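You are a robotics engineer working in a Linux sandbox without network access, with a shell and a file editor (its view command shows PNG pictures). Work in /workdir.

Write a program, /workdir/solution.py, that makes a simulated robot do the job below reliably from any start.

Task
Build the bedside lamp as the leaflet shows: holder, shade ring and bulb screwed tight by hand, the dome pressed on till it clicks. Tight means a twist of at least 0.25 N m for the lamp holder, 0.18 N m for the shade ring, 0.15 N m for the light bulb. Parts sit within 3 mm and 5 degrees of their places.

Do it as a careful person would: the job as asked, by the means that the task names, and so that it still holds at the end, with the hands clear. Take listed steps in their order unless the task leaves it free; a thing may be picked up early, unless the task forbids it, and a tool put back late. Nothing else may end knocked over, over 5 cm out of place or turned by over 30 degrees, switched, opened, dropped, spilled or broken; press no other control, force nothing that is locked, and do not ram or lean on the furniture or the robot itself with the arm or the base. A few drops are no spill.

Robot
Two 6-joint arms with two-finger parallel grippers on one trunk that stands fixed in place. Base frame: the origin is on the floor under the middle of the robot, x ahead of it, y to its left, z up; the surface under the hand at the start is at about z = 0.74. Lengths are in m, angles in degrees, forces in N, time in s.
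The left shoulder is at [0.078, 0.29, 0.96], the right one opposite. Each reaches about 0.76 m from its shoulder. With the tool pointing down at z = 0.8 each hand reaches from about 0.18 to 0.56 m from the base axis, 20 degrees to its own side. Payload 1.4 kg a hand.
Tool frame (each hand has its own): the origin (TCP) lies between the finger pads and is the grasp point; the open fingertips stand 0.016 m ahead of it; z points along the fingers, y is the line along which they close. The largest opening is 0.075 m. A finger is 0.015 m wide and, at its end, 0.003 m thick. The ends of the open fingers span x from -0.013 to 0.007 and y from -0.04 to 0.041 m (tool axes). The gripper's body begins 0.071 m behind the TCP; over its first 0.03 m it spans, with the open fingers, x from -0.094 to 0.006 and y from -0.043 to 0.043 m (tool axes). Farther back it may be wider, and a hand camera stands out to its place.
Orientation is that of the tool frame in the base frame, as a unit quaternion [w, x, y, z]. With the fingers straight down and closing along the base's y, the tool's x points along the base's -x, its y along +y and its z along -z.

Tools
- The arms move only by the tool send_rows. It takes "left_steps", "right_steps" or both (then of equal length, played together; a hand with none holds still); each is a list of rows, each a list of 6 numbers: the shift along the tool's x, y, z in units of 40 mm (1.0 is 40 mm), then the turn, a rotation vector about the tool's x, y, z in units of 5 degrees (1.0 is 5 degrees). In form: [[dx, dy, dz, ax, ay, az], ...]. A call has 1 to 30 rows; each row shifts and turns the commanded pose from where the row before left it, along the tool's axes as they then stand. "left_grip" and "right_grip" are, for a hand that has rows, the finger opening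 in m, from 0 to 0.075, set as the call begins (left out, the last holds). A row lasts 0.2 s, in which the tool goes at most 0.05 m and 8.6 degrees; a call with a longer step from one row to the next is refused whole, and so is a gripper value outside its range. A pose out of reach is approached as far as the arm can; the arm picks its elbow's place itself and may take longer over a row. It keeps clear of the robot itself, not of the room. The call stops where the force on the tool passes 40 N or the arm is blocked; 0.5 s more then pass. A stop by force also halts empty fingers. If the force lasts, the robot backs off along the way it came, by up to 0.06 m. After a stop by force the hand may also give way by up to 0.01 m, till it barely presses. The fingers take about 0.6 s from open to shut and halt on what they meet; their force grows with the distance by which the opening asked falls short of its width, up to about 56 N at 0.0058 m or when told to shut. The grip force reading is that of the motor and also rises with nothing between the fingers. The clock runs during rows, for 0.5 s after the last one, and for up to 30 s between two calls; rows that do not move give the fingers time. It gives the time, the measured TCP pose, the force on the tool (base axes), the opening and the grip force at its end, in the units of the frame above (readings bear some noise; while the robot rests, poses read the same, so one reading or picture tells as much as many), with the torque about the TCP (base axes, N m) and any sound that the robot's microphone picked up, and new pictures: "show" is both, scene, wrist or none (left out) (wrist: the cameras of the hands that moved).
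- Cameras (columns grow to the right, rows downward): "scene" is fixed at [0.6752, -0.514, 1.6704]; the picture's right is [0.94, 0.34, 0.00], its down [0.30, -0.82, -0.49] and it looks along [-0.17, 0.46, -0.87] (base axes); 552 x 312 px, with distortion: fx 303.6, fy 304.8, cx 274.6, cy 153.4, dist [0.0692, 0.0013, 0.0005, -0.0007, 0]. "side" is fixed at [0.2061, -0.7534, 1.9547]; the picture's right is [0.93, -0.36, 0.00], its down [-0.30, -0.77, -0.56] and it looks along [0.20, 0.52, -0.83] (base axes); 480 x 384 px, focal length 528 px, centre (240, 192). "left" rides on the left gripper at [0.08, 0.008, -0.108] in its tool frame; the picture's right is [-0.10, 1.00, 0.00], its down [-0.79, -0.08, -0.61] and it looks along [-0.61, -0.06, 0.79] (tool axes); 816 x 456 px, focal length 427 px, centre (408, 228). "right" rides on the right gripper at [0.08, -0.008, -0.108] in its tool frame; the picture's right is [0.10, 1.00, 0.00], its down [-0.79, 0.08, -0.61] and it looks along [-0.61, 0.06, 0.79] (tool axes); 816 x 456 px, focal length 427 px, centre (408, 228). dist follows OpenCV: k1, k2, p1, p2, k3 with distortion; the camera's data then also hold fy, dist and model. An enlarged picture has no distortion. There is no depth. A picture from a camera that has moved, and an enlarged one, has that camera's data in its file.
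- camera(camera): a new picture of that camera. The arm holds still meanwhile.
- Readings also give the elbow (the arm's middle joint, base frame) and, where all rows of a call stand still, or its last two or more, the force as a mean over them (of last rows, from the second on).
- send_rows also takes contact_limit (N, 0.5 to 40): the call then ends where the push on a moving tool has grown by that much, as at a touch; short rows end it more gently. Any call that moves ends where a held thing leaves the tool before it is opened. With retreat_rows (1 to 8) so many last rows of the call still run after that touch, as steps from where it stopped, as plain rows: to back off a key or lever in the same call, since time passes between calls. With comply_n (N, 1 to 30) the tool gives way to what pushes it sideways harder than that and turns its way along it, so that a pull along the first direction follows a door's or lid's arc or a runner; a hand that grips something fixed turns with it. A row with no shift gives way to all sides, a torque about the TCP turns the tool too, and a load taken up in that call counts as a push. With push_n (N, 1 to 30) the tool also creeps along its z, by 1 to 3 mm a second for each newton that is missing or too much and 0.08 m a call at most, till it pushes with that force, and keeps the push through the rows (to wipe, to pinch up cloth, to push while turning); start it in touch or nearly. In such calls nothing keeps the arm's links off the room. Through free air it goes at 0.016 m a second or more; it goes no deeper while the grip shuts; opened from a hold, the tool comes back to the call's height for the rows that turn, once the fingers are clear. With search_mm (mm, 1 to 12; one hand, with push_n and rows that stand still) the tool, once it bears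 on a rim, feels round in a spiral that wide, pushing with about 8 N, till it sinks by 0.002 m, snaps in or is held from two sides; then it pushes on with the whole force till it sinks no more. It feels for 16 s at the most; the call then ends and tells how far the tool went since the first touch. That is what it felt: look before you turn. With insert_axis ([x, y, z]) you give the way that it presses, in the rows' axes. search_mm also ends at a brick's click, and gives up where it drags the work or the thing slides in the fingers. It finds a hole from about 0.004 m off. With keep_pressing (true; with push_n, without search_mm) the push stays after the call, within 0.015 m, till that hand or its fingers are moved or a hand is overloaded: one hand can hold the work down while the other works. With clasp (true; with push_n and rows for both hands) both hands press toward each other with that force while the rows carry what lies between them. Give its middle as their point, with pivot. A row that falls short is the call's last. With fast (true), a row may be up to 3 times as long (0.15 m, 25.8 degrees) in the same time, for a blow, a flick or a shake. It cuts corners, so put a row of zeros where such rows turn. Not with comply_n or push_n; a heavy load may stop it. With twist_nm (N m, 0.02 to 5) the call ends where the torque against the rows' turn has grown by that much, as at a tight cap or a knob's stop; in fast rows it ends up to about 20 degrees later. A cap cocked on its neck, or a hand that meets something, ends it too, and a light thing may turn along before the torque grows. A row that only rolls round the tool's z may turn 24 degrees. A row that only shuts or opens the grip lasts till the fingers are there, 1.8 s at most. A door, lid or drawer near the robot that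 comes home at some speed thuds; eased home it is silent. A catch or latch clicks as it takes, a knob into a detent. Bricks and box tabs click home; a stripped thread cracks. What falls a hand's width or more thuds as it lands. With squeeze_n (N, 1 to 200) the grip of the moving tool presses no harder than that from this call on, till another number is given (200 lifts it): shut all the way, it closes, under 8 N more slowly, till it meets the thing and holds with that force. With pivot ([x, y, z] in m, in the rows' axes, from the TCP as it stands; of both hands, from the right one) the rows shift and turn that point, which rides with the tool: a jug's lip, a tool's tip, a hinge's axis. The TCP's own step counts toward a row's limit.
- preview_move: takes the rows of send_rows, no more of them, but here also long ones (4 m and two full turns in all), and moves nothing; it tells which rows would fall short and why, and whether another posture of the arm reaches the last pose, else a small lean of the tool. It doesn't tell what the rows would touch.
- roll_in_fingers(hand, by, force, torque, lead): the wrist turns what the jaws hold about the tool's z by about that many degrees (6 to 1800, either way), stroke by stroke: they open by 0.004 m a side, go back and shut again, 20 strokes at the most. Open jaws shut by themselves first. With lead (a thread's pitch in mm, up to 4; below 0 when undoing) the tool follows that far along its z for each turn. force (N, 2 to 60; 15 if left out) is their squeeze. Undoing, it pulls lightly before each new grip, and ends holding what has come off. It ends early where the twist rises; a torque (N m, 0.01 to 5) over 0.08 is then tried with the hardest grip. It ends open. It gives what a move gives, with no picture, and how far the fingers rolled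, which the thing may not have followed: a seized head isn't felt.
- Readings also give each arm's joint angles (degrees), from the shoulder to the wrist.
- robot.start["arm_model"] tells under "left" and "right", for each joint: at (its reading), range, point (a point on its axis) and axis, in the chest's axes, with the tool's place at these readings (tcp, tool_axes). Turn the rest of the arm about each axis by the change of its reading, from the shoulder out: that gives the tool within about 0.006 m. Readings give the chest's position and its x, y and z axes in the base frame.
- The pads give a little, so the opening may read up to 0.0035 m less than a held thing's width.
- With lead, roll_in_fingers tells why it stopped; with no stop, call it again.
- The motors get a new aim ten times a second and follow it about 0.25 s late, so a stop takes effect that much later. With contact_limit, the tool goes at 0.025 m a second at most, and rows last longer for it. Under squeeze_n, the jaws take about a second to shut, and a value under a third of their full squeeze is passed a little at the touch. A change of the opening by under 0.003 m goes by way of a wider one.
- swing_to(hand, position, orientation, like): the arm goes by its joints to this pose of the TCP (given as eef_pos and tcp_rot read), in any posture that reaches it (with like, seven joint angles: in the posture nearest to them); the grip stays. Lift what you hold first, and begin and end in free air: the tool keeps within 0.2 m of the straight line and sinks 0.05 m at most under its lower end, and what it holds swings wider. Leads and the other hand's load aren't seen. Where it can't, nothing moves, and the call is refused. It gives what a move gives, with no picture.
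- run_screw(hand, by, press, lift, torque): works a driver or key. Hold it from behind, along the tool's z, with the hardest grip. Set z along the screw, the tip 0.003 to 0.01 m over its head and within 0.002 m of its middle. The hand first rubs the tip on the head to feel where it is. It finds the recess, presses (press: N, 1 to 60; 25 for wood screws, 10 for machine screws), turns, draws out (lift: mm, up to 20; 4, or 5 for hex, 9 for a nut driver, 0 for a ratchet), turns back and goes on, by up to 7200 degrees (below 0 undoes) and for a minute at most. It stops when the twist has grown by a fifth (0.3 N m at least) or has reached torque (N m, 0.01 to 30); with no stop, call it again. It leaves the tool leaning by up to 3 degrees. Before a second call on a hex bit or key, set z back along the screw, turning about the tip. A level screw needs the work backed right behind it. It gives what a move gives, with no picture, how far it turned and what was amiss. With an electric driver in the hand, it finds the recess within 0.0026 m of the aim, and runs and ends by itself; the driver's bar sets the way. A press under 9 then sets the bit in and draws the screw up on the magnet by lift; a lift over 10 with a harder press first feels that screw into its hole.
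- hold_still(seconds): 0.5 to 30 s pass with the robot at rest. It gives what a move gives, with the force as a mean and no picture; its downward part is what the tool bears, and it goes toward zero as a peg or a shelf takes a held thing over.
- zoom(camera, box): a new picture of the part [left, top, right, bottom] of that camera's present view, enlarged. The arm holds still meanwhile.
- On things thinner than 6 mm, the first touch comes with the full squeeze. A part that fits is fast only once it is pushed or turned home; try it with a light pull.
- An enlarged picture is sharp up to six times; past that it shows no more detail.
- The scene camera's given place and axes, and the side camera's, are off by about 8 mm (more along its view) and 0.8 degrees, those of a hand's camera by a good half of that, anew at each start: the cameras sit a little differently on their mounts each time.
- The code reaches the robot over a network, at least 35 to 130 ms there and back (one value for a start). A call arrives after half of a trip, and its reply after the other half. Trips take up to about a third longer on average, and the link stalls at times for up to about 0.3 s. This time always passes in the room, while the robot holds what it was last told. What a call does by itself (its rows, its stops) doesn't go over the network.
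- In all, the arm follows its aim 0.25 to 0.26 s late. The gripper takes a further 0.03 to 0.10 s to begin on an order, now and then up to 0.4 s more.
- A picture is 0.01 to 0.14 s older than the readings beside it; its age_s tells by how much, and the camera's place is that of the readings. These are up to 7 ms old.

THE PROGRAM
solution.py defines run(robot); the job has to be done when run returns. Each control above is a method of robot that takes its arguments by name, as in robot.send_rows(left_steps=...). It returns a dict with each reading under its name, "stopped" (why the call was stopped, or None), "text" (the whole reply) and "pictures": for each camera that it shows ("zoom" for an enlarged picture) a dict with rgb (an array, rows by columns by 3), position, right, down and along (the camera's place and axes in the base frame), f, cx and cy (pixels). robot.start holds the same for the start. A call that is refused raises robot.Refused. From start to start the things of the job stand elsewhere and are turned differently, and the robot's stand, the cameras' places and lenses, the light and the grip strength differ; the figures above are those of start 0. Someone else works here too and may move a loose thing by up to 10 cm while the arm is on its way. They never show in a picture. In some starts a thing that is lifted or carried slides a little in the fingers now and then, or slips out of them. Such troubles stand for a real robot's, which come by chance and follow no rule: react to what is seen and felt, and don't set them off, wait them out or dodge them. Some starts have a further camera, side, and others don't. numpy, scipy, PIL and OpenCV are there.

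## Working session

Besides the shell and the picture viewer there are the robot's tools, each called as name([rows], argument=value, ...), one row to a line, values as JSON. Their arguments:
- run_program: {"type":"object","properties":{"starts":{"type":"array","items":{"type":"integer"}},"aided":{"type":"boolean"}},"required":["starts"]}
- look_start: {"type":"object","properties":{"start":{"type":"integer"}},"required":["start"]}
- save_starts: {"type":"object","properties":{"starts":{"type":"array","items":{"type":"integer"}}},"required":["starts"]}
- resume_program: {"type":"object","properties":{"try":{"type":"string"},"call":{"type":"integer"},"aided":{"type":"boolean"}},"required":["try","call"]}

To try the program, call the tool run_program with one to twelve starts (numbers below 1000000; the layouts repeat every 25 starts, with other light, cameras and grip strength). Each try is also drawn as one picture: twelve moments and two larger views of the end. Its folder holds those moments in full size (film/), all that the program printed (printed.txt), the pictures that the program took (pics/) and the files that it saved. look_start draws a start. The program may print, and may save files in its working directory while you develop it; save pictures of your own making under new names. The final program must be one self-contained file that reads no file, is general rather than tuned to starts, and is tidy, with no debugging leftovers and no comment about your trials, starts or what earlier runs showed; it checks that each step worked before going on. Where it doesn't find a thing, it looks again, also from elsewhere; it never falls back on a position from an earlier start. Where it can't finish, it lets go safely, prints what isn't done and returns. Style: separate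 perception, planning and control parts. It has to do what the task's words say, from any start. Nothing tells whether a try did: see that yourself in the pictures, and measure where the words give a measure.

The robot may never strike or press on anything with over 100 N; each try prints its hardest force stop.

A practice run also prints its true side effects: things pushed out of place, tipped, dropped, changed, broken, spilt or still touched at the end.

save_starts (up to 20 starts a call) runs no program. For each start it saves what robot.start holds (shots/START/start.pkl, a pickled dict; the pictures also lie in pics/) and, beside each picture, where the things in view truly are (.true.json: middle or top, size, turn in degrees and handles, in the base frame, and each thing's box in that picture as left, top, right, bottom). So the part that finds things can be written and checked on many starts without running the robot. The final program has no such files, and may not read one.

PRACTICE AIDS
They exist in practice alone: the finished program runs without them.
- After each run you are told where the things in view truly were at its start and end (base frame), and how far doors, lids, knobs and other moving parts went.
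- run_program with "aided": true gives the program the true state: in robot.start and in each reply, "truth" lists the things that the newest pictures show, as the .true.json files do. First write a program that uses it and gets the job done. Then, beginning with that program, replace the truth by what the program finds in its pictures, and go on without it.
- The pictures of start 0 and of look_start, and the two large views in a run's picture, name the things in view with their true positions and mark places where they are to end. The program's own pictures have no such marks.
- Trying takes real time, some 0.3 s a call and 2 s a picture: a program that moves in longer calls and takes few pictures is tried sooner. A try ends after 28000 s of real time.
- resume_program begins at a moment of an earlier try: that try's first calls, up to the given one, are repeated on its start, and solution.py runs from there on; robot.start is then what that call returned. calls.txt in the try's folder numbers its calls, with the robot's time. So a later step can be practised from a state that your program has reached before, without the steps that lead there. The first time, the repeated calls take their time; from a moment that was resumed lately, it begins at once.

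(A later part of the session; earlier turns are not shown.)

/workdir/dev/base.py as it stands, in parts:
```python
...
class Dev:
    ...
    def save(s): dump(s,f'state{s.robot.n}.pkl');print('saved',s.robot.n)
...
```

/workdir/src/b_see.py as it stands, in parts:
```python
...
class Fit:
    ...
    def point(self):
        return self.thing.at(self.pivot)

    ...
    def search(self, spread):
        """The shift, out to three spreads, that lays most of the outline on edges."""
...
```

run_program(starts=[501,503,509,512,515,516,518,519,520,521,522,523])

```text
start 501: the program ran to its end; ended at 1884 s after 1192 calls; force stops 0; side effects: none; picture: runs/055_start501/film.png
truly, at the start (base frame, m): lamp foot middle [0.592, -0.075, 0.811], turned 105.0 degrees; foot cover middle [0.331, 0.02, 0.757], turned 34.0 degrees; brass collar middle [0.564, 0.245, 0.745], turned -131.0 degrees; wooden sleeve middle [0.368, 0.251, 0.76], turned 137.0 degrees; green bead middle [0.467, -0.102, 0.752], turned -67.0 degrees; brass collar middle [0.489, 0.049, 0.745], turned -70.0 degrees; dark spacer middle [0.447, 0.357, 0.745], turned -163.0 degrees; lamp shade middle [0.533, -0.24, 0.76], turned -82.0 degrees; lamp holder middle [0.351, -0.124, 0.762], turned 100.0 degrees; shade ring middle [0.402, -0.244, 0.748], turned -20.0 degrees; light bulb middle [0.299, -0.39, 0.778], turned 53.0 degrees; opal dome middle [0.445, -0.46, 0.778], turned -145.0 degrees; bulb stand middle [0.295, -0.27, 0.751], turned -90.0 degrees
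truly, at the end (base frame, m): lamp foot middle [0.439, 0.043, 0.811], turned 113.0 degrees; foot cover middle [0.439, 0.042, 0.759], turned 21.0 degrees; brass collar middle [0.439, 0.043, 0.781], turned -153.0 degrees; wooden sleeve middle [0.438, 0.043, 0.807], turned 106.0 degrees; green bead middle [0.438, 0.043, 0.839], turned -58.0 degrees; brass collar middle [0.439, 0.043, 0.856], turned -65.0 degrees; dark spacer middle [0.439, 0.043, 0.867], turned 153.0 degrees; lamp shade middle [0.438, 0.043, 0.908], turned -12.0 degrees; lamp holder middle [0.439, 0.043, 0.894], turned 159.0 degrees; shade ring middle [0.439, 0.043, 0.899], turned 50.0 degrees; light bulb middle [0.439, 0.043, 0.931], turned -147.0 degrees; opal dome middle [0.438, 0.043, 0.959], turned -79.0 degrees; bulb stand middle [0.295, -0.27, 0.751], turned -90.0 degrees
Step 1 (cover): the cover sticks.
The lamp is built.

start 503: the program ran to its end; ended at 1725 s after 1089 calls; force stops 0; side effects: none; picture: runs/055_start503/film.png
truly, at the start (base frame, m): lamp foot middle [0.528, -0.125, 0.811], turned 144.0 degrees; foot cover middle [0.33, -0.024, 0.757], turned 19.0 degrees; brass collar middle [0.51, 0.252, 0.745], turned 152.0 degrees; wooden sleeve middle [0.325, 0.221, 0.76], turned 167.0 degrees; green bead middle [0.445, 0.136, 0.752], turned 41.0 degrees; brass collar middle [0.338, 0.137, 0.745], turned 44.0 degrees; dark spacer middle [0.494, 0.06, 0.745], turned 16.0 degrees; lamp shade middle [0.543, -0.347, 0.76], turned -44.0 degrees; lamp holder middle [0.373, -0.212, 0.762], turned 107.0 degrees; shade ring middle [0.372, -0.291, 0.748], turned -83.0 degrees; light bulb middle [0.242, -0.205, 0.778], turned -94.0 degrees; opal dome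 middle [0.331, -0.458, 0.778], turned -65.0 degrees; bulb stand middle [0.295, -0.27, 0.751], turned -90.0 degrees
truly, at the end (base frame, m): lamp foot middle [0.433, -0.069, 0.811], turned 126.0 degrees; foot cover middle [0.434, -0.069, 0.759], turned 14.0 degrees; brass collar middle [0.433, -0.069, 0.781], turned 112.0 degrees; wooden sleeve middle [0.433, -0.069, 0.807], turned 133.0 degrees; green bead middle [0.433, -0.069, 0.839], turned 17.0 degrees; brass collar middle [0.434, -0.069, 0.856], turned 14.0 degrees; dark spacer middle [0.434, -0.069, 0.867], turned -4.0 degrees; lamp shade middle [0.432, -0.069, 0.908], turned 27.0 degrees; lamp holder middle [0.433, -0.069, 0.894], turned 168.0 degrees; shade ring middle [0.433, -0.069, 0.899], turned 4.0 degrees; light bulb middle [0.433, -0.069, 0.931], turned -117.0 degrees; opal dome middle [0.432, -0.069, 0.959], turned 18.0 degrees; bulb stand middle [0.295, -0.27, 0.751], turned -90.0 degrees
The lamp is built.

start 509: the program ran to its end; ended at 1808 s after 1121 calls; force stops 0; side effects: none; picture: runs/055_start509/film.png
truly, at the start (base frame, m): lamp foot middle [0.57, -0.153, 0.811], turned 158.0 degrees; foot cover middle [0.555, 0.141, 0.757], turned 8.0 degrees; brass collar middle [0.451, -0.088, 0.745], turned -172.0 degrees; wooden sleeve middle [0.562, 0.264, 0.76], turned 156.0 degrees; green bead middle [0.437, 0.236, 0.752], turned -47.0 degrees; brass collar middle [0.444, 0.093, 0.745], turned -156.0 degrees; dark spacer middle [0.483, 0.016, 0.745], turned -45.0 degrees; lamp shade middle [0.685, -0.352, 0.76], turned 8.0 degrees; lamp holder middle [0.391, -0.225, 0.762], turned -98.0 degrees; shade ring middle [0.493, -0.365, 0.748], turned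 -101.0 degrees; light bulb middle [0.36, -0.306, 0.778], turned -115.0 degrees; opal dome middle [0.507, -0.527, 0.778], turned 78.0 degrees; bulb stand middle [0.403, -0.301, 0.751], turned -98.0 degrees
truly, at the end (base frame, m): lamp foot middle [0.484, -0.178, 0.811], turned 172.0 degrees; foot cover middle [0.484, -0.178, 0.759], turned -19.0 degrees; brass collar middle [0.485, -0.178, 0.856], turned -115.0 degrees; wooden sleeve middle [0.485, -0.178, 0.807], turned 113.0 degrees; green bead middle [0.485, -0.178, 0.839], turned -90.0 degrees; brass collar middle [0.485, -0.178, 0.781], turned 173.0 degrees; dark spacer middle [0.485, -0.178, 0.867], turned -68.0 degrees; lamp shade middle [0.485, -0.179, 0.908], turned -16.0 degrees; lamp holder middle [0.484, -0.178, 0.894], turned -53.0 degrees; shade ring middle [0.484, -0.178, 0.899], turned -28.0 degrees; light bulb middle [0.484, -0.178, 0.931], turned 106.0 degrees; opal dome middle [0.485, -0.179, 0.959], turned 120.0 degrees; bulb stand middle [0.404, -0.3, 0.751], turned -98.0 degrees
Step 10 (bulb): the bulb is not where it was.
The lamp is built.

start 512: the program ran to its end; ended at 1649 s after 1072 calls; force stops 0; side effects: none; picture: runs/055_start512/film.png
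truly, at the start (base frame, m): lamp foot middle [0.501, -0.183, 0.811], turned 108.0 degrees; foot cover middle [0.367, 0.0, 0.757], turned -109.0 degrees; brass collar middle [0.313, 0.173, 0.745], turned -75.0 degrees; wooden sleeve middle [0.524, -0.002, 0.76], turned 44.0 degrees; green bead middle [0.622, -0.1, 0.752], turned 52.0 degrees; brass collar middle [0.451, 0.158, 0.745], turned 85.0 degrees; dark spacer middle [0.602, 0.13, 0.745], turned -96.0 degrees; lamp shade middle [0.655, -0.389, 0.76], turned 4.0 degrees; lamp holder middle [0.337, -0.131, 0.762], turned -85.0 degrees; shade ring middle [0.479, -0.374, 0.748], turned 3.0 degrees; light bulb middle [0.365, -0.366, 0.778], turned 30.0 degrees; opal dome middle [0.424, -0.54, 0.778], turned -75.0 degrees; bulb stand middle [0.394, -0.332, 0.751], turned -99.0 degrees
truly, at the end (base frame, m): lamp foot middle [0.439, -0.073, 0.811], turned 114.0 degrees; foot cover middle [0.439, -0.072, 0.759], turned -125.0 degrees; brass collar middle [0.439, -0.073, 0.781], turned -107.0 degrees; wooden sleeve middle [0.439, -0.072, 0.807], turned 27.0 degrees; green bead middle [0.44, -0.072, 0.839], turned 61.0 degrees; brass collar middle [0.44, -0.073, 0.856], turned 56.0 degrees; dark spacer middle [0.44, -0.073, 0.867], turned -126.0 degrees; lamp shade middle [0.438, -0.073, 0.908], turned 1.0 degrees; lamp holder middle [0.439, -0.073, 0.894], turned -35.0 degrees; shade ring middle [0.439, -0.073, 0.899], turned 135.0 degrees; light bulb middle [0.439, -0.073, 0.931], turned 124.0 degrees; opal dome middle [0.438, -0.073, 0.959], turned -11.0 degrees; bulb stand middle [0.394, -0.332, 0.751], turned -99.0 degrees
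The lamp is built.

start 515: the program ran to its end; ended at 1726 s after 1096 calls; force stops 0; side effects: none; picture: runs/055_start515/film.png
truly, at the start (base frame, m): lamp foot middle [0.533, 0.191, 0.811], turned -101.0 degrees; foot cover middle [0.247, 0.027, 0.757], turned 100.0 degrees; brass collar middle [0.425, -0.043, 0.745], turned 55.0 degrees; wooden sleeve middle [0.452, 0.293, 0.76], turned 145.0 degrees; green bead middle [0.32, 0.147, 0.752], turned -106.0 degrees; brass collar middle [0.533, 0.058, 0.745], turned -20.0 degrees; dark spacer middle [0.357, 0.025, 0.745], turned -4.0 degrees; lamp shade middle [0.431, -0.172, 0.76], turned 0.0 degrees; lamp holder middle [0.279, -0.12, 0.762], turned 84.0 degrees; shade ring middle [0.381, -0.328, 0.748], turned -116.0 degrees; light bulb middle [0.268, -0.202, 0.778], turned 117.0 degrees; opal dome middle [0.385, -0.491, 0.778], turned -71.0 degrees; bulb stand middle [0.245, -0.32, 0.751], turned -90.0 degrees; leaflet middle [0.689, -0.117, 0.873], turned -91.0 degrees
truly, at the end (base frame, m): lamp foot middle [0.423, 0.115, 0.811], turned -100.0 degrees; foot cover middle [0.423, 0.115, 0.759], turned 165.0 degrees; brass collar middle [0.423, 0.115, 0.781], turned 71.0 degrees; wooden sleeve middle [0.423, 0.114, 0.807], turned 116.0 degrees; green bead middle [0.423, 0.115, 0.839], turned -81.0 degrees; dark spacer middle [0.423, 0.115, 0.867], turned 4.0 degrees; lamp shade middle [0.422, 0.115, 0.908], turned -20.0 degrees; lamp holder middle [0.423, 0.115, 0.894], turned -156.0 degrees; shade ring middle [0.423, 0.115, 0.899], turned -78.0 degrees; light bulb middle [0.423, 0.115, 0.931], turned -124.0 degrees; opal dome middle [0.422, 0.115, 0.959], turned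 6.0 degrees; bulb stand middle [0.245, -0.32, 0.751], turned -90.0 degrees
Step 11 (dome): the dome did not click.
The lamp is built.

start 516: the program ran to its end; ended at 1918 s after 1191 calls; force stops 0; side effects: none; picture: runs/055_start516/film.png
truly, at the start (base frame, m): lamp foot middle [0.658, 0.07, 0.811], turned -113.0 degrees; foot cover middle [0.518, 0.342, 0.757], turned -95.0 degrees; brass collar middle [0.393, 0.165, 0.745], turned 12.0 degrees; wooden sleeve middle [0.365, 0.021, 0.76], turned -109.0 degrees; green bead middle [0.381, 0.236, 0.752], turned 71.0 degrees; brass collar middle [0.479, 0.013, 0.745], turned 145.0 degrees; dark spacer middle [0.614, 0.211, 0.745], turned -152.0 degrees; lamp shade middle [0.642, -0.176, 0.76], turned -123.0 degrees; lamp holder middle [0.5, -0.085, 0.762], turned -164.0 degrees; shade ring middle [0.478, -0.217, 0.748], turned -80.0 degrees; light bulb middle [0.352, -0.348, 0.778], turned 74.0 degrees; opal dome middle [0.552, -0.441, 0.778], turned 121.0 degrees; bulb stand middle [0.395, -0.22, 0.751], turned -90.0 degrees
truly, at the end (base frame, m): lamp foot middle [0.461, 0.106, 0.811], turned -103.0 degrees; foot cover middle [0.461, 0.107, 0.759], turned -123.0 degrees; brass collar middle [0.461, 0.106, 0.856], turned 69.0 degrees; wooden sleeve middle [0.461, 0.106, 0.807], turned -96.0 degrees; green bead middle [0.461, 0.106, 0.839], turned 52.0 degrees; brass collar middle [0.46, 0.107, 0.781], turned 116.0 degrees; dark spacer middle [0.461, 0.106, 0.867], turned -171.0 degrees; lamp shade middle [0.461, 0.107, 0.908], turned 179.0 degrees; lamp holder middle [0.461, 0.106, 0.894], turned -96.0 degrees; shade ring middle [0.461, 0.106, 0.899], turned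 -35.0 degrees; light bulb middle [0.461, 0.106, 0.931], turned 112.0 degrees; opal dome middle [0.461, 0.107, 0.959], turned -179.0 degrees; bulb stand middle [0.395, -0.22, 0.751], turned -90.0 degrees
Step 1 (cover): the left arm did not get there, stopped in row 15 (left hand): the held thing left the tool.
Step 2 (collar): the left arm did not get there, stopped in row 13 (left hand): the held thing left the tool.
The lamp is built.

start 518: the program ran to its end; ended at 1716 s after 1068 calls; force stops 0; side effects: none; picture: runs/055_start518/film.png
truly, at the start (base frame, m): lamp foot middle [0.459, 0.172, 0.811], turned 165.0 degrees; foot cover middle [0.467, -0.055, 0.757], turned -159.0 degrees; brass collar middle [0.308, 0.157, 0.745], turned 153.0 degrees; wooden sleeve middle [0.585, 0.059, 0.76], turned -72.0 degrees; green bead middle [0.735, 0.109, 0.752], turned 76.0 degrees; brass collar middle [0.577, 0.214, 0.745], turned -57.0 degrees; dark spacer middle [0.628, 0.293, 0.745], turned 168.0 degrees; lamp shade middle [0.626, -0.358, 0.76], turned -25.0 degrees; lamp holder middle [0.384, -0.189, 0.762], turned 64.0 degrees; shade ring middle [0.534, -0.2, 0.748], turned -41.0 degrees; light bulb middle [0.382, -0.323, 0.783], turned -83.0 degrees; opal dome middle [0.435, -0.457, 0.778], turned 9.0 degrees; bulb stand middle [0.382, -0.323, 0.751], turned -83.0 degrees
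truly, at the end (base frame, m): lamp foot middle [0.4, 0.095, 0.811], turned 164.0 degrees; foot cover middle [0.4, 0.095, 0.759], turned -143.0 degrees; brass collar middle [0.4, 0.095, 0.781], turned 139.0 degrees; wooden sleeve middle [0.4, 0.095, 0.807], turned -80.0 degrees; green bead middle [0.4, 0.095, 0.839], turned 56.0 degrees; brass collar middle [0.399, 0.095, 0.856], turned -82.0 degrees; dark spacer middle [0.399, 0.095, 0.867], turned 129.0 degrees; lamp shade middle [0.4, 0.094, 0.908], turned -131.0 degrees; lamp holder middle [0.4, 0.095, 0.894], turned 127.0 degrees; shade ring middle [0.4, 0.095, 0.899], turned 18.0 degrees; light bulb middle [0.4, 0.095, 0.931], turned 13.0 degrees; opal dome middle [0.4, 0.094, 0.959], turned 80.0 degrees; bulb stand middle [0.385, -0.324, 0.751], turned -82.0 degrees
Step 3 (sleeve): the sleeve is not where it was.
The lamp is built.

start 519: the program ran to its end; ended at 1617 s after 1017 calls; force stops 0; side effects: none; picture: runs/055_start519/film.png
truly, at the start (base frame, m): lamp foot middle [0.576, -0.092, 0.811], turned -88.0 degrees; foot cover middle [0.346, 0.111, 0.757], turned -75.0 degrees; brass collar middle [0.407, -0.102, 0.745], turned 92.0 degrees; wooden sleeve middle [0.459, 0.134, 0.76], turned -161.0 degrees; green bead middle [0.538, 0.061, 0.752], turned 67.0 degrees; brass collar middle [0.623, 0.274, 0.745], turned -59.0 degrees; dark spacer middle [0.461, -0.01, 0.745], turned 4.0 degrees; lamp shade middle [0.661, -0.364, 0.76], turned 105.0 degrees; lamp holder middle [0.423, -0.194, 0.762], turned -75.0 degrees; shade ring middle [0.507, -0.256, 0.748], turned -123.0 degrees; light bulb middle [0.299, -0.372, 0.778], turned 17.0 degrees; opal dome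 middle [0.468, -0.438, 0.778], turned -92.0 degrees; bulb stand middle [0.345, -0.27, 0.751], turned -90.0 degrees
truly, at the end (base frame, m): lamp foot middle [0.499, -0.111, 0.811], turned -101.0 degrees; foot cover middle [0.498, -0.111, 0.759], turned -113.0 degrees; brass collar middle [0.498, -0.111, 0.781], turned 103.0 degrees; wooden sleeve middle [0.499, -0.111, 0.807], turned 169.0 degrees; green bead middle [0.499, -0.111, 0.839], turned 47.0 degrees; brass collar middle [0.499, -0.111, 0.856], turned -106.0 degrees; dark spacer middle [0.499, -0.11, 0.867], turned 42.0 degrees; lamp shade middle [0.499, -0.11, 0.908], turned 65.0 degrees; lamp holder middle [0.499, -0.111, 0.894], turned -21.0 degrees; shade ring middle [0.499, -0.111, 0.899], turned -56.0 degrees; light bulb middle [0.499, -0.111, 0.931], turned 156.0 degrees; opal dome middle [0.499, -0.11, 0.959], turned -49.0 degrees; bulb stand middle [0.345, -0.27, 0.751], turned -90.0 degrees
The lamp is built.

start 520: the program ran to its end; ended at 1576 s after 980 calls; force stops 0; side effects: none; picture: runs/055_start520/film.png
truly, at the start (base frame, m): lamp foot middle [0.321, -0.145, 0.811], turned 150.0 degrees; foot cover middle [0.317, 0.029, 0.757], turned 16.0 degrees; brass collar middle [0.53, 0.187, 0.745], turned -168.0 degrees; wooden sleeve middle [0.494, 0.109, 0.76], turned 138.0 degrees; green bead middle [0.541, -0.026, 0.752], turned 152.0 degrees; brass collar middle [0.521, 0.045, 0.745], turned 52.0 degrees; dark spacer middle [0.348, 0.186, 0.745], turned -177.0 degrees; lamp shade middle [0.588, -0.427, 0.76], turned -72.0 degrees; lamp holder middle [0.306, -0.273, 0.762], turned -77.0 degrees; shade ring middle [0.42, -0.397, 0.748],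 turned -96.0 degrees; light bulb middle [0.291, -0.355, 0.778], turned 6.0 degrees; opal dome middle [0.361, -0.597, 0.778], turned 130.0 degrees; bulb stand middle [0.31, -0.392, 0.751], turned -107.0 degrees
truly, at the end (base frame, m): lamp foot middle [0.364, -0.122, 0.811], turned 148.0 degrees; foot cover middle [0.364, -0.122, 0.759], turned -18.0 degrees; brass collar middle [0.365, -0.121, 0.781], turned 149.0 degrees; wooden sleeve middle [0.364, -0.122, 0.807], turned 105.0 degrees; green bead middle [0.365, -0.122, 0.839], turned 128.0 degrees; brass collar middle [0.365, -0.122, 0.856], turned 22.0 degrees; dark spacer middle [0.365, -0.121, 0.867], turned 151.0 degrees; lamp shade middle [0.365, -0.122, 0.908], turned -53.0 degrees; lamp holder middle [0.364, -0.122, 0.894], turned -41.0 degrees; shade ring middle [0.364, -0.122, 0.899], turned -18.0 degrees; light bulb middle [0.364, -0.122, 0.931], turned -175.0 degrees; opal dome middle [0.365, -0.122, 0.959], turned -156.0 degrees; bulb stand middle [0.31, -0.393, 0.751], turned -108.0 degrees
The lamp is built.

start 521: the program ran to its end; ended at 1610 s after 1041 calls; force stops 0; side effects: none; picture: runs/055_start521/film.png
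truly, at the start (base frame, m): lamp foot middle [0.623, -0.113, 0.811], turned -179.0 degrees; foot cover middle [0.407, -0.05, 0.757], turned 166.0 degrees; brass collar middle [0.394, 0.08, 0.745], turned 49.0 degrees; wooden sleeve middle [0.509, 0.188, 0.76], turned 86.0 degrees; green bead middle [0.571, 0.014, 0.752], turned -18.0 degrees; brass collar middle [0.367, 0.138, 0.745], turned -59.0 degrees; dark spacer middle [0.555, 0.093, 0.745], turned 55.0 degrees; lamp shade middle [0.658, -0.444, 0.76], turned 171.0 degrees; lamp holder middle [0.43, -0.28, 0.762], turned -101.0 degrees; shade ring middle [0.43, -0.389, 0.748], turned -177.0 degrees; light bulb middle [0.328, -0.486, 0.778], turned -170.0 degrees; opal dome middle [0.455, -0.602, 0.778], turned -77.0 degrees; bulb stand middle [0.345, -0.37, 0.751], turned -90.0 degrees
truly, at the end (base frame, m): lamp foot middle [0.397, -0.109, 0.811], turned -173.0 degrees; foot cover middle [0.397, -0.11, 0.759], turned 146.0 degrees; brass collar middle [0.397, -0.11, 0.856], turned 29.0 degrees; wooden sleeve middle [0.396, -0.109, 0.807], turned 49.0 degrees; green bead middle [0.396, -0.109, 0.839], turned -42.0 degrees; brass collar middle [0.396, -0.11, 0.781], turned -83.0 degrees; dark spacer middle [0.397, -0.109, 0.867], turned 23.0 degrees; lamp shade middle [0.397, -0.11, 0.908], turned -145.0 degrees; lamp holder middle [0.397, -0.109, 0.894], turned -7.0 degrees; shade ring middle [0.397, -0.109, 0.899], turned -74.0 degrees; light bulb middle [0.397, -0.109, 0.931], turned -35.0 degrees; opal dome middle [0.397, -0.11, 0.959], turned -13.0 degrees; bulb stand middle [0.345, -0.37, 0.751], turned -90.0 degrees
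The lamp is built.

start 522: the program ran to its end; ended at 1697 s after 1100 calls; force stops 0; side effects: none; picture: runs/055_start522/film.png
truly, at the start (base frame, m): lamp foot middle [0.5, -0.08, 0.811], turned -104.0 degrees; foot cover middle [0.406, 0.123, 0.757], turned -67.0 degrees; brass collar middle [0.304, -0.08, 0.745], turned -144.0 degrees; wooden sleeve middle [0.579, 0.141, 0.76], turned 155.0 degrees; green bead middle [0.347, 0.276, 0.752], turned -95.0 degrees; brass collar middle [0.647, 0.003, 0.745], turned -132.0 degrees; dark spacer middle [0.645, -0.153, 0.745], turned 180.0 degrees; lamp shade middle [0.631, -0.294, 0.76], turned -34.0 degrees; lamp holder middle [0.42, -0.198, 0.762], turned 149.0 degrees; shade ring middle [0.325, -0.202, 0.748], turned -87.0 degrees; light bulb middle [0.413, -0.382, 0.778], turned -94.0 degrees; opal dome middle [0.462, -0.531, 0.778], turned -68.0 degrees; bulb stand middle [0.345, -0.32, 0.751], turned -90.0 degrees
truly, at the end (base frame, m): lamp foot middle [0.419, -0.059, 0.811], turned -112.0 degrees; foot cover middle [0.419, -0.06, 0.759], turned -86.0 degrees; brass collar middle [0.419, -0.059, 0.781], turned -133.0 degrees; wooden sleeve middle [0.42, -0.06, 0.807], turned 125.0 degrees; green bead middle [0.419, -0.06, 0.839], turned -102.0 degrees; brass collar middle [0.42, -0.059, 0.856], turned -151.0 degrees; dark spacer middle [0.42, -0.06, 0.867], turned -153.0 degrees; lamp shade middle [0.419, -0.06, 0.908], turned -1.0 degrees; lamp holder middle [0.419, -0.059, 0.894], turned -131.0 degrees; shade ring middle [0.419, -0.059, 0.899], turned -33.0 degrees; light bulb middle [0.419, -0.059, 0.931], turned 12.0 degrees; opal dome middle [0.419, -0.06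, 0.959], turned -6.0 degrees; bulb stand middle [0.345, -0.32, 0.751], turned -90.0 degrees
Step 8 (shade): the shade is not where it was.
The lamp is built.

start 523: the program ran to its end; ended at 1763 s after 1188 calls; force stops 0; side effects: none; picture: runs/055_start523/film.png
truly, at the start (base frame, m): lamp foot middle [0.472, 0.013, 0.811], turned 164.0 degrees; foot cover middle [0.556, 0.296, 0.757], turned 42.0 degrees; brass collar middle [0.368, 0.18, 0.745], turned 24.0 degrees; wooden sleeve middle [0.63, 0.16, 0.76], turned 84.0 degrees; green bead middle [0.332, 0.319, 0.752], turned 119.0 degrees; brass collar middle [0.608, 0.083, 0.745], turned -1.0 degrees; dark spacer middle [0.35, -0.025, 0.745], turned -87.0 degrees; lamp shade middle [0.61, -0.248, 0.76], turned -179.0 degrees; lamp holder middle [0.361, -0.181, 0.762], turned 171.0 degrees; shade ring middle [0.468, -0.161, 0.748], turned -76.0 degrees; light bulb middle [0.342, -0.338, 0.778], turned 50.0 degrees; opal dome middle [0.506, -0.465, 0.778], turned 161.0 degrees; bulb stand middle [0.38, -0.311, 0.751], turned -71.0 degrees
truly, at the end (base frame, m): lamp foot middle [0.434, 0.056, 0.811], turned 159.0 degrees; foot cover middle [0.434, 0.056, 0.759], turned 4.0 degrees; brass collar middle [0.433, 0.056, 0.781], turned 6.0 degrees; wooden sleeve middle [0.434, 0.056, 0.807], turned 59.0 degrees; green bead middle [0.433, 0.056, 0.839], turned 30.0 degrees; brass collar middle [0.434, 0.056, 0.856], turned -18.0 degrees; dark spacer middle [0.434, 0.056, 0.867], turned -95.0 degrees; lamp shade middle [0.433, 0.057, 0.908], turned 152.0 degrees; lamp holder middle [0.434, 0.056, 0.894], turned -104.0 degrees; shade ring middle [0.434, 0.056, 0.899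], turned -20.0 degrees; light bulb middle [0.434, 0.056, 0.931], turned 105.0 degrees; opal dome middle [0.433, 0.057, 0.959], turned -135.0 degrees; bulb stand middle [0.38, -0.311, 0.751], turned -71.0 degrees
The lamp is built.
```

View /workdir/runs/055_start515/film.png

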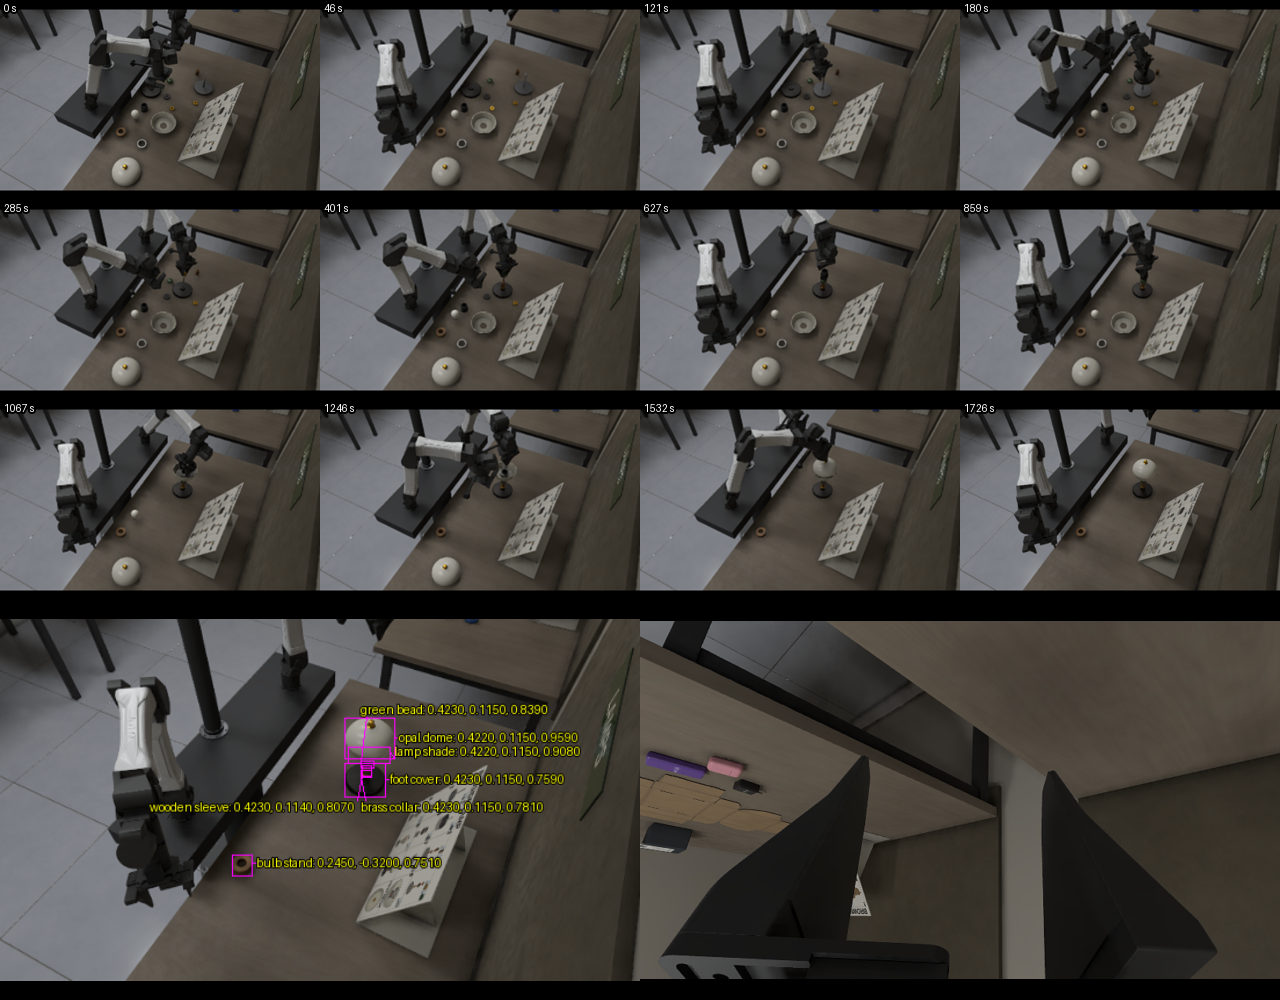

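View /workdir/runs/055_start516/film.png

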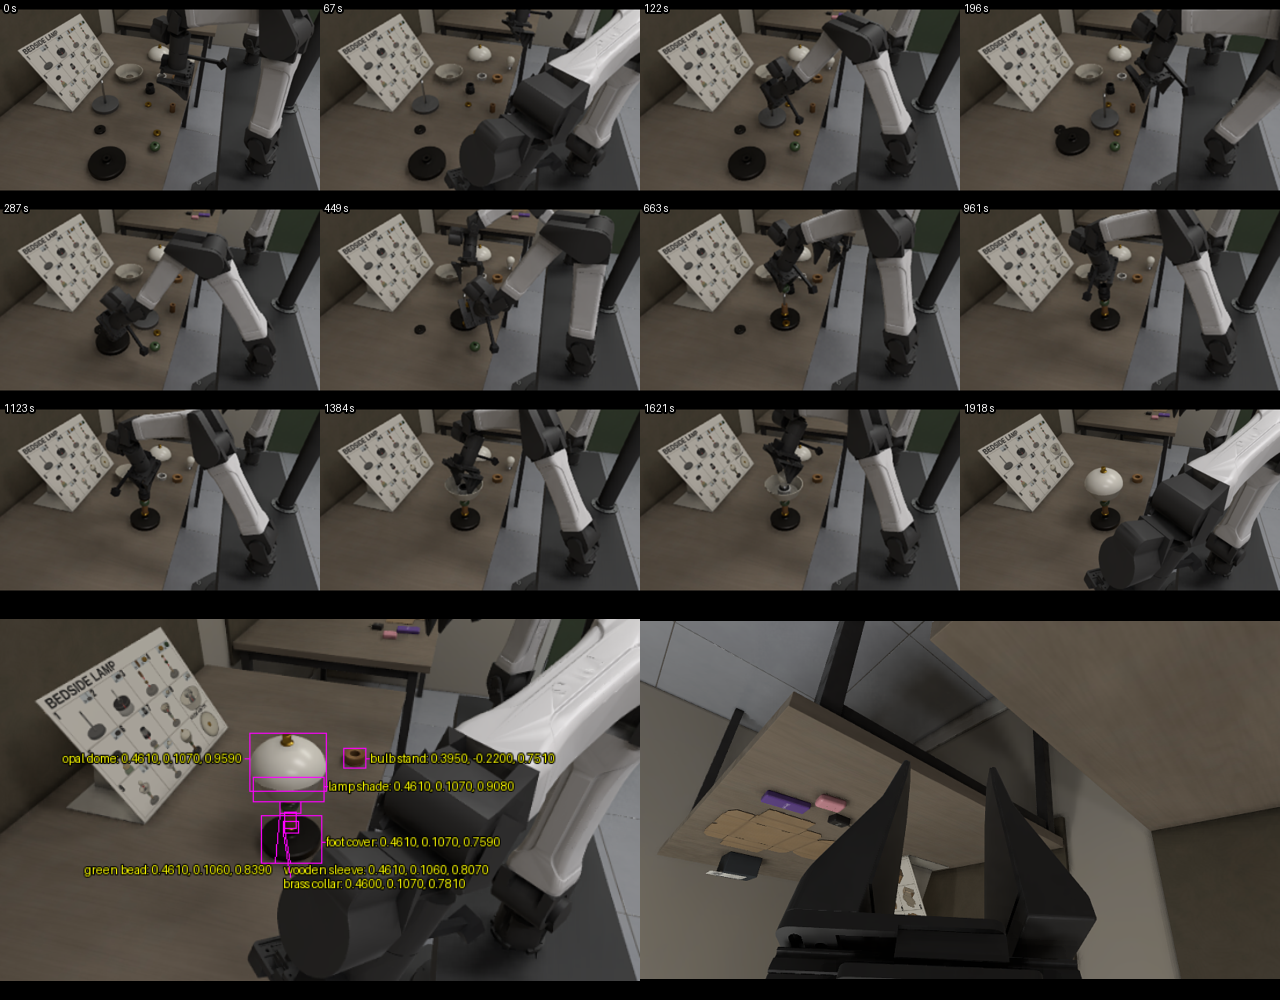

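```bash
cd /workdir; sed -n 2205,2345p solution.py; ls runs/055_start515/pics | wc -l; ls runs/055_start515/pics | tail -70 | tr '\n' ' '; echo; ls runs/054_start502/pics | tail -70 | tr '\n' ' '; cmp solution.py runs/055_start515/solution.py && cmp solution.py runs/054_start502/solution.py && echo same
```

```text
        self.lamp[-1] = self.reach_for(hand, part, part, grasp, spin)
        self.take(hand, self.lamp[-1], grasp, step.squeeze)
        return hand, spins

    def stroke(self, hand, step, spins, goal, push=0.0):
        """Turns the held part clockwise through the spins; it ends early if the twist passes a goal twice running or the hand strays.

        Gives the spin reached and the twist that lasted.
        """
        grasp, twists = Grasp.of(hand.held, hand.grasp.width), [0.0, 0.0]
        spin = spins[0] + wrap(bearing(np.cross(hand.pose[1][:, 1], UP)) - spins[0])
        while spin > spins[-1] + DEG and min(twists[-2:]) < goal:
            if push or twists[-1] > 0.6 * goal:
                angle = np.clip((goal - twists[-1]) * 30, 3, 5) * DEG
            else:
                angle = (16 if self.lamp[-1].position[2] > TABLE + step.seat + 1.5 * MM else 9) * DEG
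            angle = min(angle, spin - spins[-1])
            hand.wind(grasp, self.lamp[-1].shifted(-UP * 1.5 * MM), spin, spin - angle, step.lead, push)
            self.lamp[-1] = self.lamp[-1].shifted(-UP * step.lead * angle / (2 * np.pi))
            spin -= angle
            twists.append(hand.torque[2] - RUNNING_TWIST)
            if length((hand.load.position - self.lamp[-1].position)[:2]) > 16 * MM:
                break
        return spin, max(np.minimum(twists[1:], twists[:-1]))

    def screw(self, step, seated):
        """Screws the part on the lamp down, stroke by stroke, and pulls it tight with a fresh grip, pressing the foot on the table."""
        hand, spins = self.regrasp(step)
        grasp, turned = hand.grasp, 0.0
        while turned < 2 * np.pi * ((step.rest - step.seat) / step.lead + 3):
            goal = step.twist + TIGHT_MARGIN if seated else 0.1
            spin, twist = self.stroke(hand, step, spins[:12] if seated else spins, goal, 8.0 if seated else 0.0)
            if twist > step.twist + (0.05 if seated else TIGHT_MARGIN):
                return hand
            turned += 2 * np.pi if seated and twist > 0.1 else spins[0] - spin
            if twist > 0.1 and not seated:
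                spins = spins[max(len(spins) // 2 - 5, 0):]
            seated = twist > 0.1
            self.release(hand)
            hand.wind(grasp, self.lamp[-1], spin, spins[0], rest=3)
            self.lamp[-1] = self.close_in(hand, self.lamp[-1], self.lamp[-1], grasp, spins[0])
            self.take(hand, self.lamp[-1], grasp, step.squeeze)
        raise Trouble("the %s does not come tight" % step.name)

    def press(self, hand, step):
        """Presses the held part straight down, harder and harder, till it clicks."""
        for _ in range(12):
            if self.clicked or hand.bear_down(3):
                break
        if not self.clicked:
            raise Trouble("the %s did not click" % step.name)

    def check_seat(self, hand, step):
        """Looks whether the part sits at its place; if the first look leaves a doubt, the other hand looks from low down."""
        self.lamp[-1] = self.on_lamp(step.name, step.seat)
        view = self.look(hand)
        self.place_lamp(view)
        height = agreed_height([self.sight(view, step)])
        if height is None or abs(height - step.seat) > 0.7 * SEATED:
            height = agreed_height([self.sight_from_side(self.partner(hand), step)]) or height
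        if height is None or abs(height - step.seat) > SEATED:
            raise Trouble("the %s is not seen at its place" % step.name)

    # ---- The steps ----

    def perform(self, step):
        if not self.lamp:
            raise Trouble("the foot is not to be found")
        if step.twist and len(self.lamp) > step.number and self.lamp[-1].position[2] > TABLE + step.rest + 2 * SEATED:
            self.take_off(self.regrasp(step)[0], self.lamp[-1].position * [1, 1, 0] + UP * (TABLE + step.mouth))
        if len(self.lamp) == step.number:
            if step.number <= 3 and not (self.carrier or step.name in self.missing() or any(thing.tumbled for thing in self.loose)):
                self.bring_near(last_chance=step.number == 3)
            hand = self.carrier or self.pick(step)
            mouth, spins = self.lead_in(hand, step)
            self.lamp.append(Thing(step.name, mouth + UP * (step.rest - step.mouth)))
        elif step.twist:
            hand = None
        elif (step.rest == step.seat or self.clicked) and abs(self.lamp[-1].position[2] - TABLE - step.seat) < SEATED:
            self.lamp[-1] = self.on_lamp(step.name, step.seat)
            return
        else:
            hand = self.regrasp(step)[0]
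            mouth = self.lamp[-1].position * [1, 1, 0] + UP * (TABLE + step.mouth)
        if hand:
            self.lower(hand, step, mouth)
        if step.twist:
            seated = False
            if hand:
                self.park(self.partner(hand))
                seated = self.stroke(hand, step, spins, 0.1)[1] > 0.1
                self.let_go(hand)
            hand = self.screw(step, seated)
        elif step.rest > step.seat:
            self.press(hand, step)
        self.let_go(hand)
        self.check_seat(hand, step)

    def free_hands(self, step, keep):
        """Gets the hands clear of everything. A part that is not yet on the lamp is kept in hand, or else put down."""
        for hand in self.hands:
            hand.grip(0 if hand.held is not None else min(hand.opening, OPEN), step.squeeze)
            if hand.grips and hand.held.name != "foot" and len(self.lamp) == step.number:
                hand.slide(hand.pose[0] + UP * 0.025)
            else:
                if hand.held is not None:
                    self.release(hand)
                if self.space(hand).clearance(hand.joints, hand.opening)[0] < 0.02:
                    hand.back_off()
        for hand in sorted(self.hands, key=lambda hand: hand.held is not None):
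            if hand.held is not None and not (keep and hand.holds_well):
                self.put_down(hand)
            self.park(hand)

    def build(self):
        """Goes through the steps. Gives those that are not done."""
        for step in STEPS:
            for attempt in range(5):
                try:
                    if not self.scene_pose:
                        self.survey()
                    elif attempt:
                        self.free_hands(step, keep=attempt % 2)
                        self.look_round(step, self.ground.middle + LOOK_SHIFTS[attempt - 1])
                    self.perform(step)
                    break
                except (Trouble, ValueError, self.robot.Refused) as trouble:
                    print("Step %d (%s): %s." % (step.number, step.name, trouble))
            else:
                return STEPS[step.number - 1:]
        return []


def run(robot):
    job = Job(robot)
    undone = job.build()
    try:
        job.free_hands((undone or STEPS[-1:])[0], keep=False)
    except (Trouble, robot.Refused) as trouble:
        print("The hands are not clear: %s." % trouble)
    print("Not done: " + ", ".join(step.name for step in undone) + "." if undone else "The lamp is built.")
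450
658_left.json 658_left.png 661_right.json 661_right.png 663_right.json 663_right.png 670_right.json 670_right.png 673_right.json 673_right.png 675_zoom.json 675_zoom.png 681_right.json 681_right.png 682_zoom.json 682_zoom.png 685_right.json 685_right.png 686_zoom.json 686_zoom.png 701_left.json 701_left.png 703_left.json 703_left.png 723_left.json 723_left.png 745_left.json 745_left.png 766_left.json 766_left.png 791_left.json 791_left.png 821_left.json 821_left.png 835_left.json 835_left.png 849_left.json 849_left.png 851_left.json 851_left.png 853_left.json 853_left.png 860_left.json 860_left.png 863_left.json 863_left.png 867_zoom.json 867_zoom.png 872_left.json 872_left.png 873_zoom.json 873_zoom.png 876_left.json 876_left.png 877_zoom.json 877_zoom.png 895_left.json 895_left.png 897_left.json 897_left.png 917_left.json 917_left.png 936_left.json 936_left.png 958_left.json 958_left.png 977_left.json 977_left.png 996_left.json 996_left.png 
658_left.json 658_left.png 660_left.json 660_left.png 663_zoom.json 663_zoom.png 665_zoom.json 665_zoom.png 672_left.json 672_left.png 673_zoom.json 673_zoom.png 676_left.json 676_left.png 677_zoom.json 677_zoom.png 680_left.json 680_left.png 681_zoom.json 681_zoom.png 701_right.json 701_right.png 703_right.json 703_right.png 722_right.json 722_right.png 741_right.json 741_right.png 759_right.json 759_right.png 777_right.json 777_right.png 806_right.json 806_right.png 828_right.json 828_right.png 830_right.json 830_right.png 833_right.json 833_right.png 840_right.json 840_right.png 843_right.json 843_right.png 846_zoom.json 846_zoom.png 853_right.json 853_right.png 854_zoom.json 854_zoom.png 858_right.json 858_right.png 859_zoom.json 859_zoom.png 877_right.json 877_right.png 879_right.json 879_right.png 896_right.json 896_right.png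 914_right.json 914_right.png 938_right.json 938_right.png 961_right.json 961_right.png 980_right.json 980_right.png 999_right.json 999_right.png same
```

```bash
cd /workdir; python3 - <<'E'
import glob,re
from PIL import Image, ImageDraw
rows=[]
for d in ("runs/055_start515","runs/054_start502"):
    fs=sorted(glob.glob(d+"/pics/*_zoom.png"),key=lambda f:int(re.search(r"/(\d+)_zoom",f).group(1)))
    fs=[f for f in fs if 230<int(re.search(r"/(\d+)_zoom",f).group(1))<420]
    print([f.split('/')[-1] for f in fs])
    rows.append(fs[-8::2])
W,H=400,300
m=Image.new("RGB",(W*4,H*2))
for r,fs in enumerate(rows):
    for c,f in enumerate(fs):
        im=Image.open(f).convert("RGB"); im.thumbnail((W,H)); im=im.point(lambda v:int(255*(v/255)**0.7))
        m.paste(im,(c*W,r*H)); ImageDraw.Draw(m).text((c*W+3,r*H+3),f[5:],fill=(255,255,0))
m.save("dev/collar_check.png")
E
```

```text
['236_zoom.png', '239_zoom.png', '243_zoom.png', '268_zoom.png', '273_zoom.png', '278_zoom.png', '305_zoom.png', '308_zoom.png', '311_zoom.png', '315_zoom.png', '342_zoom.png', '351_zoom.png', '355_zoom.png', '360_zoom.png', '387_zoom.png', '395_zoom.png', '399_zoom.png', '407_zoom.png']
['232_zoom.png', '236_zoom.png', '262_zoom.png', '265_zoom.png', '269_zoom.png', '272_zoom.png', '281_zoom.png', '286_zoom.png', '314_zoom.png', '320_zoom.png', '323_zoom.png', '350_zoom.png', '356_zoom.png', '360_zoom.png', '379_zoom.png', '383_zoom.png', '387_zoom.png']
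```

View /workdir/dev/collar_check.png

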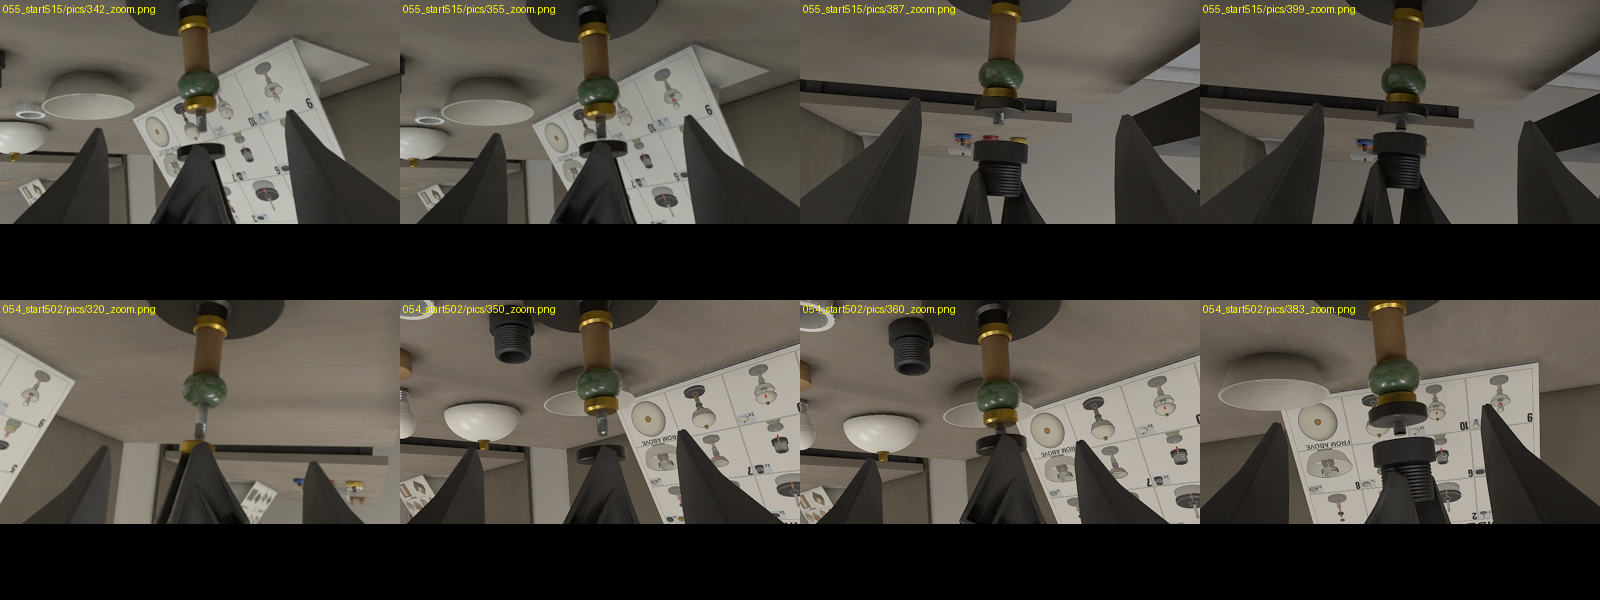

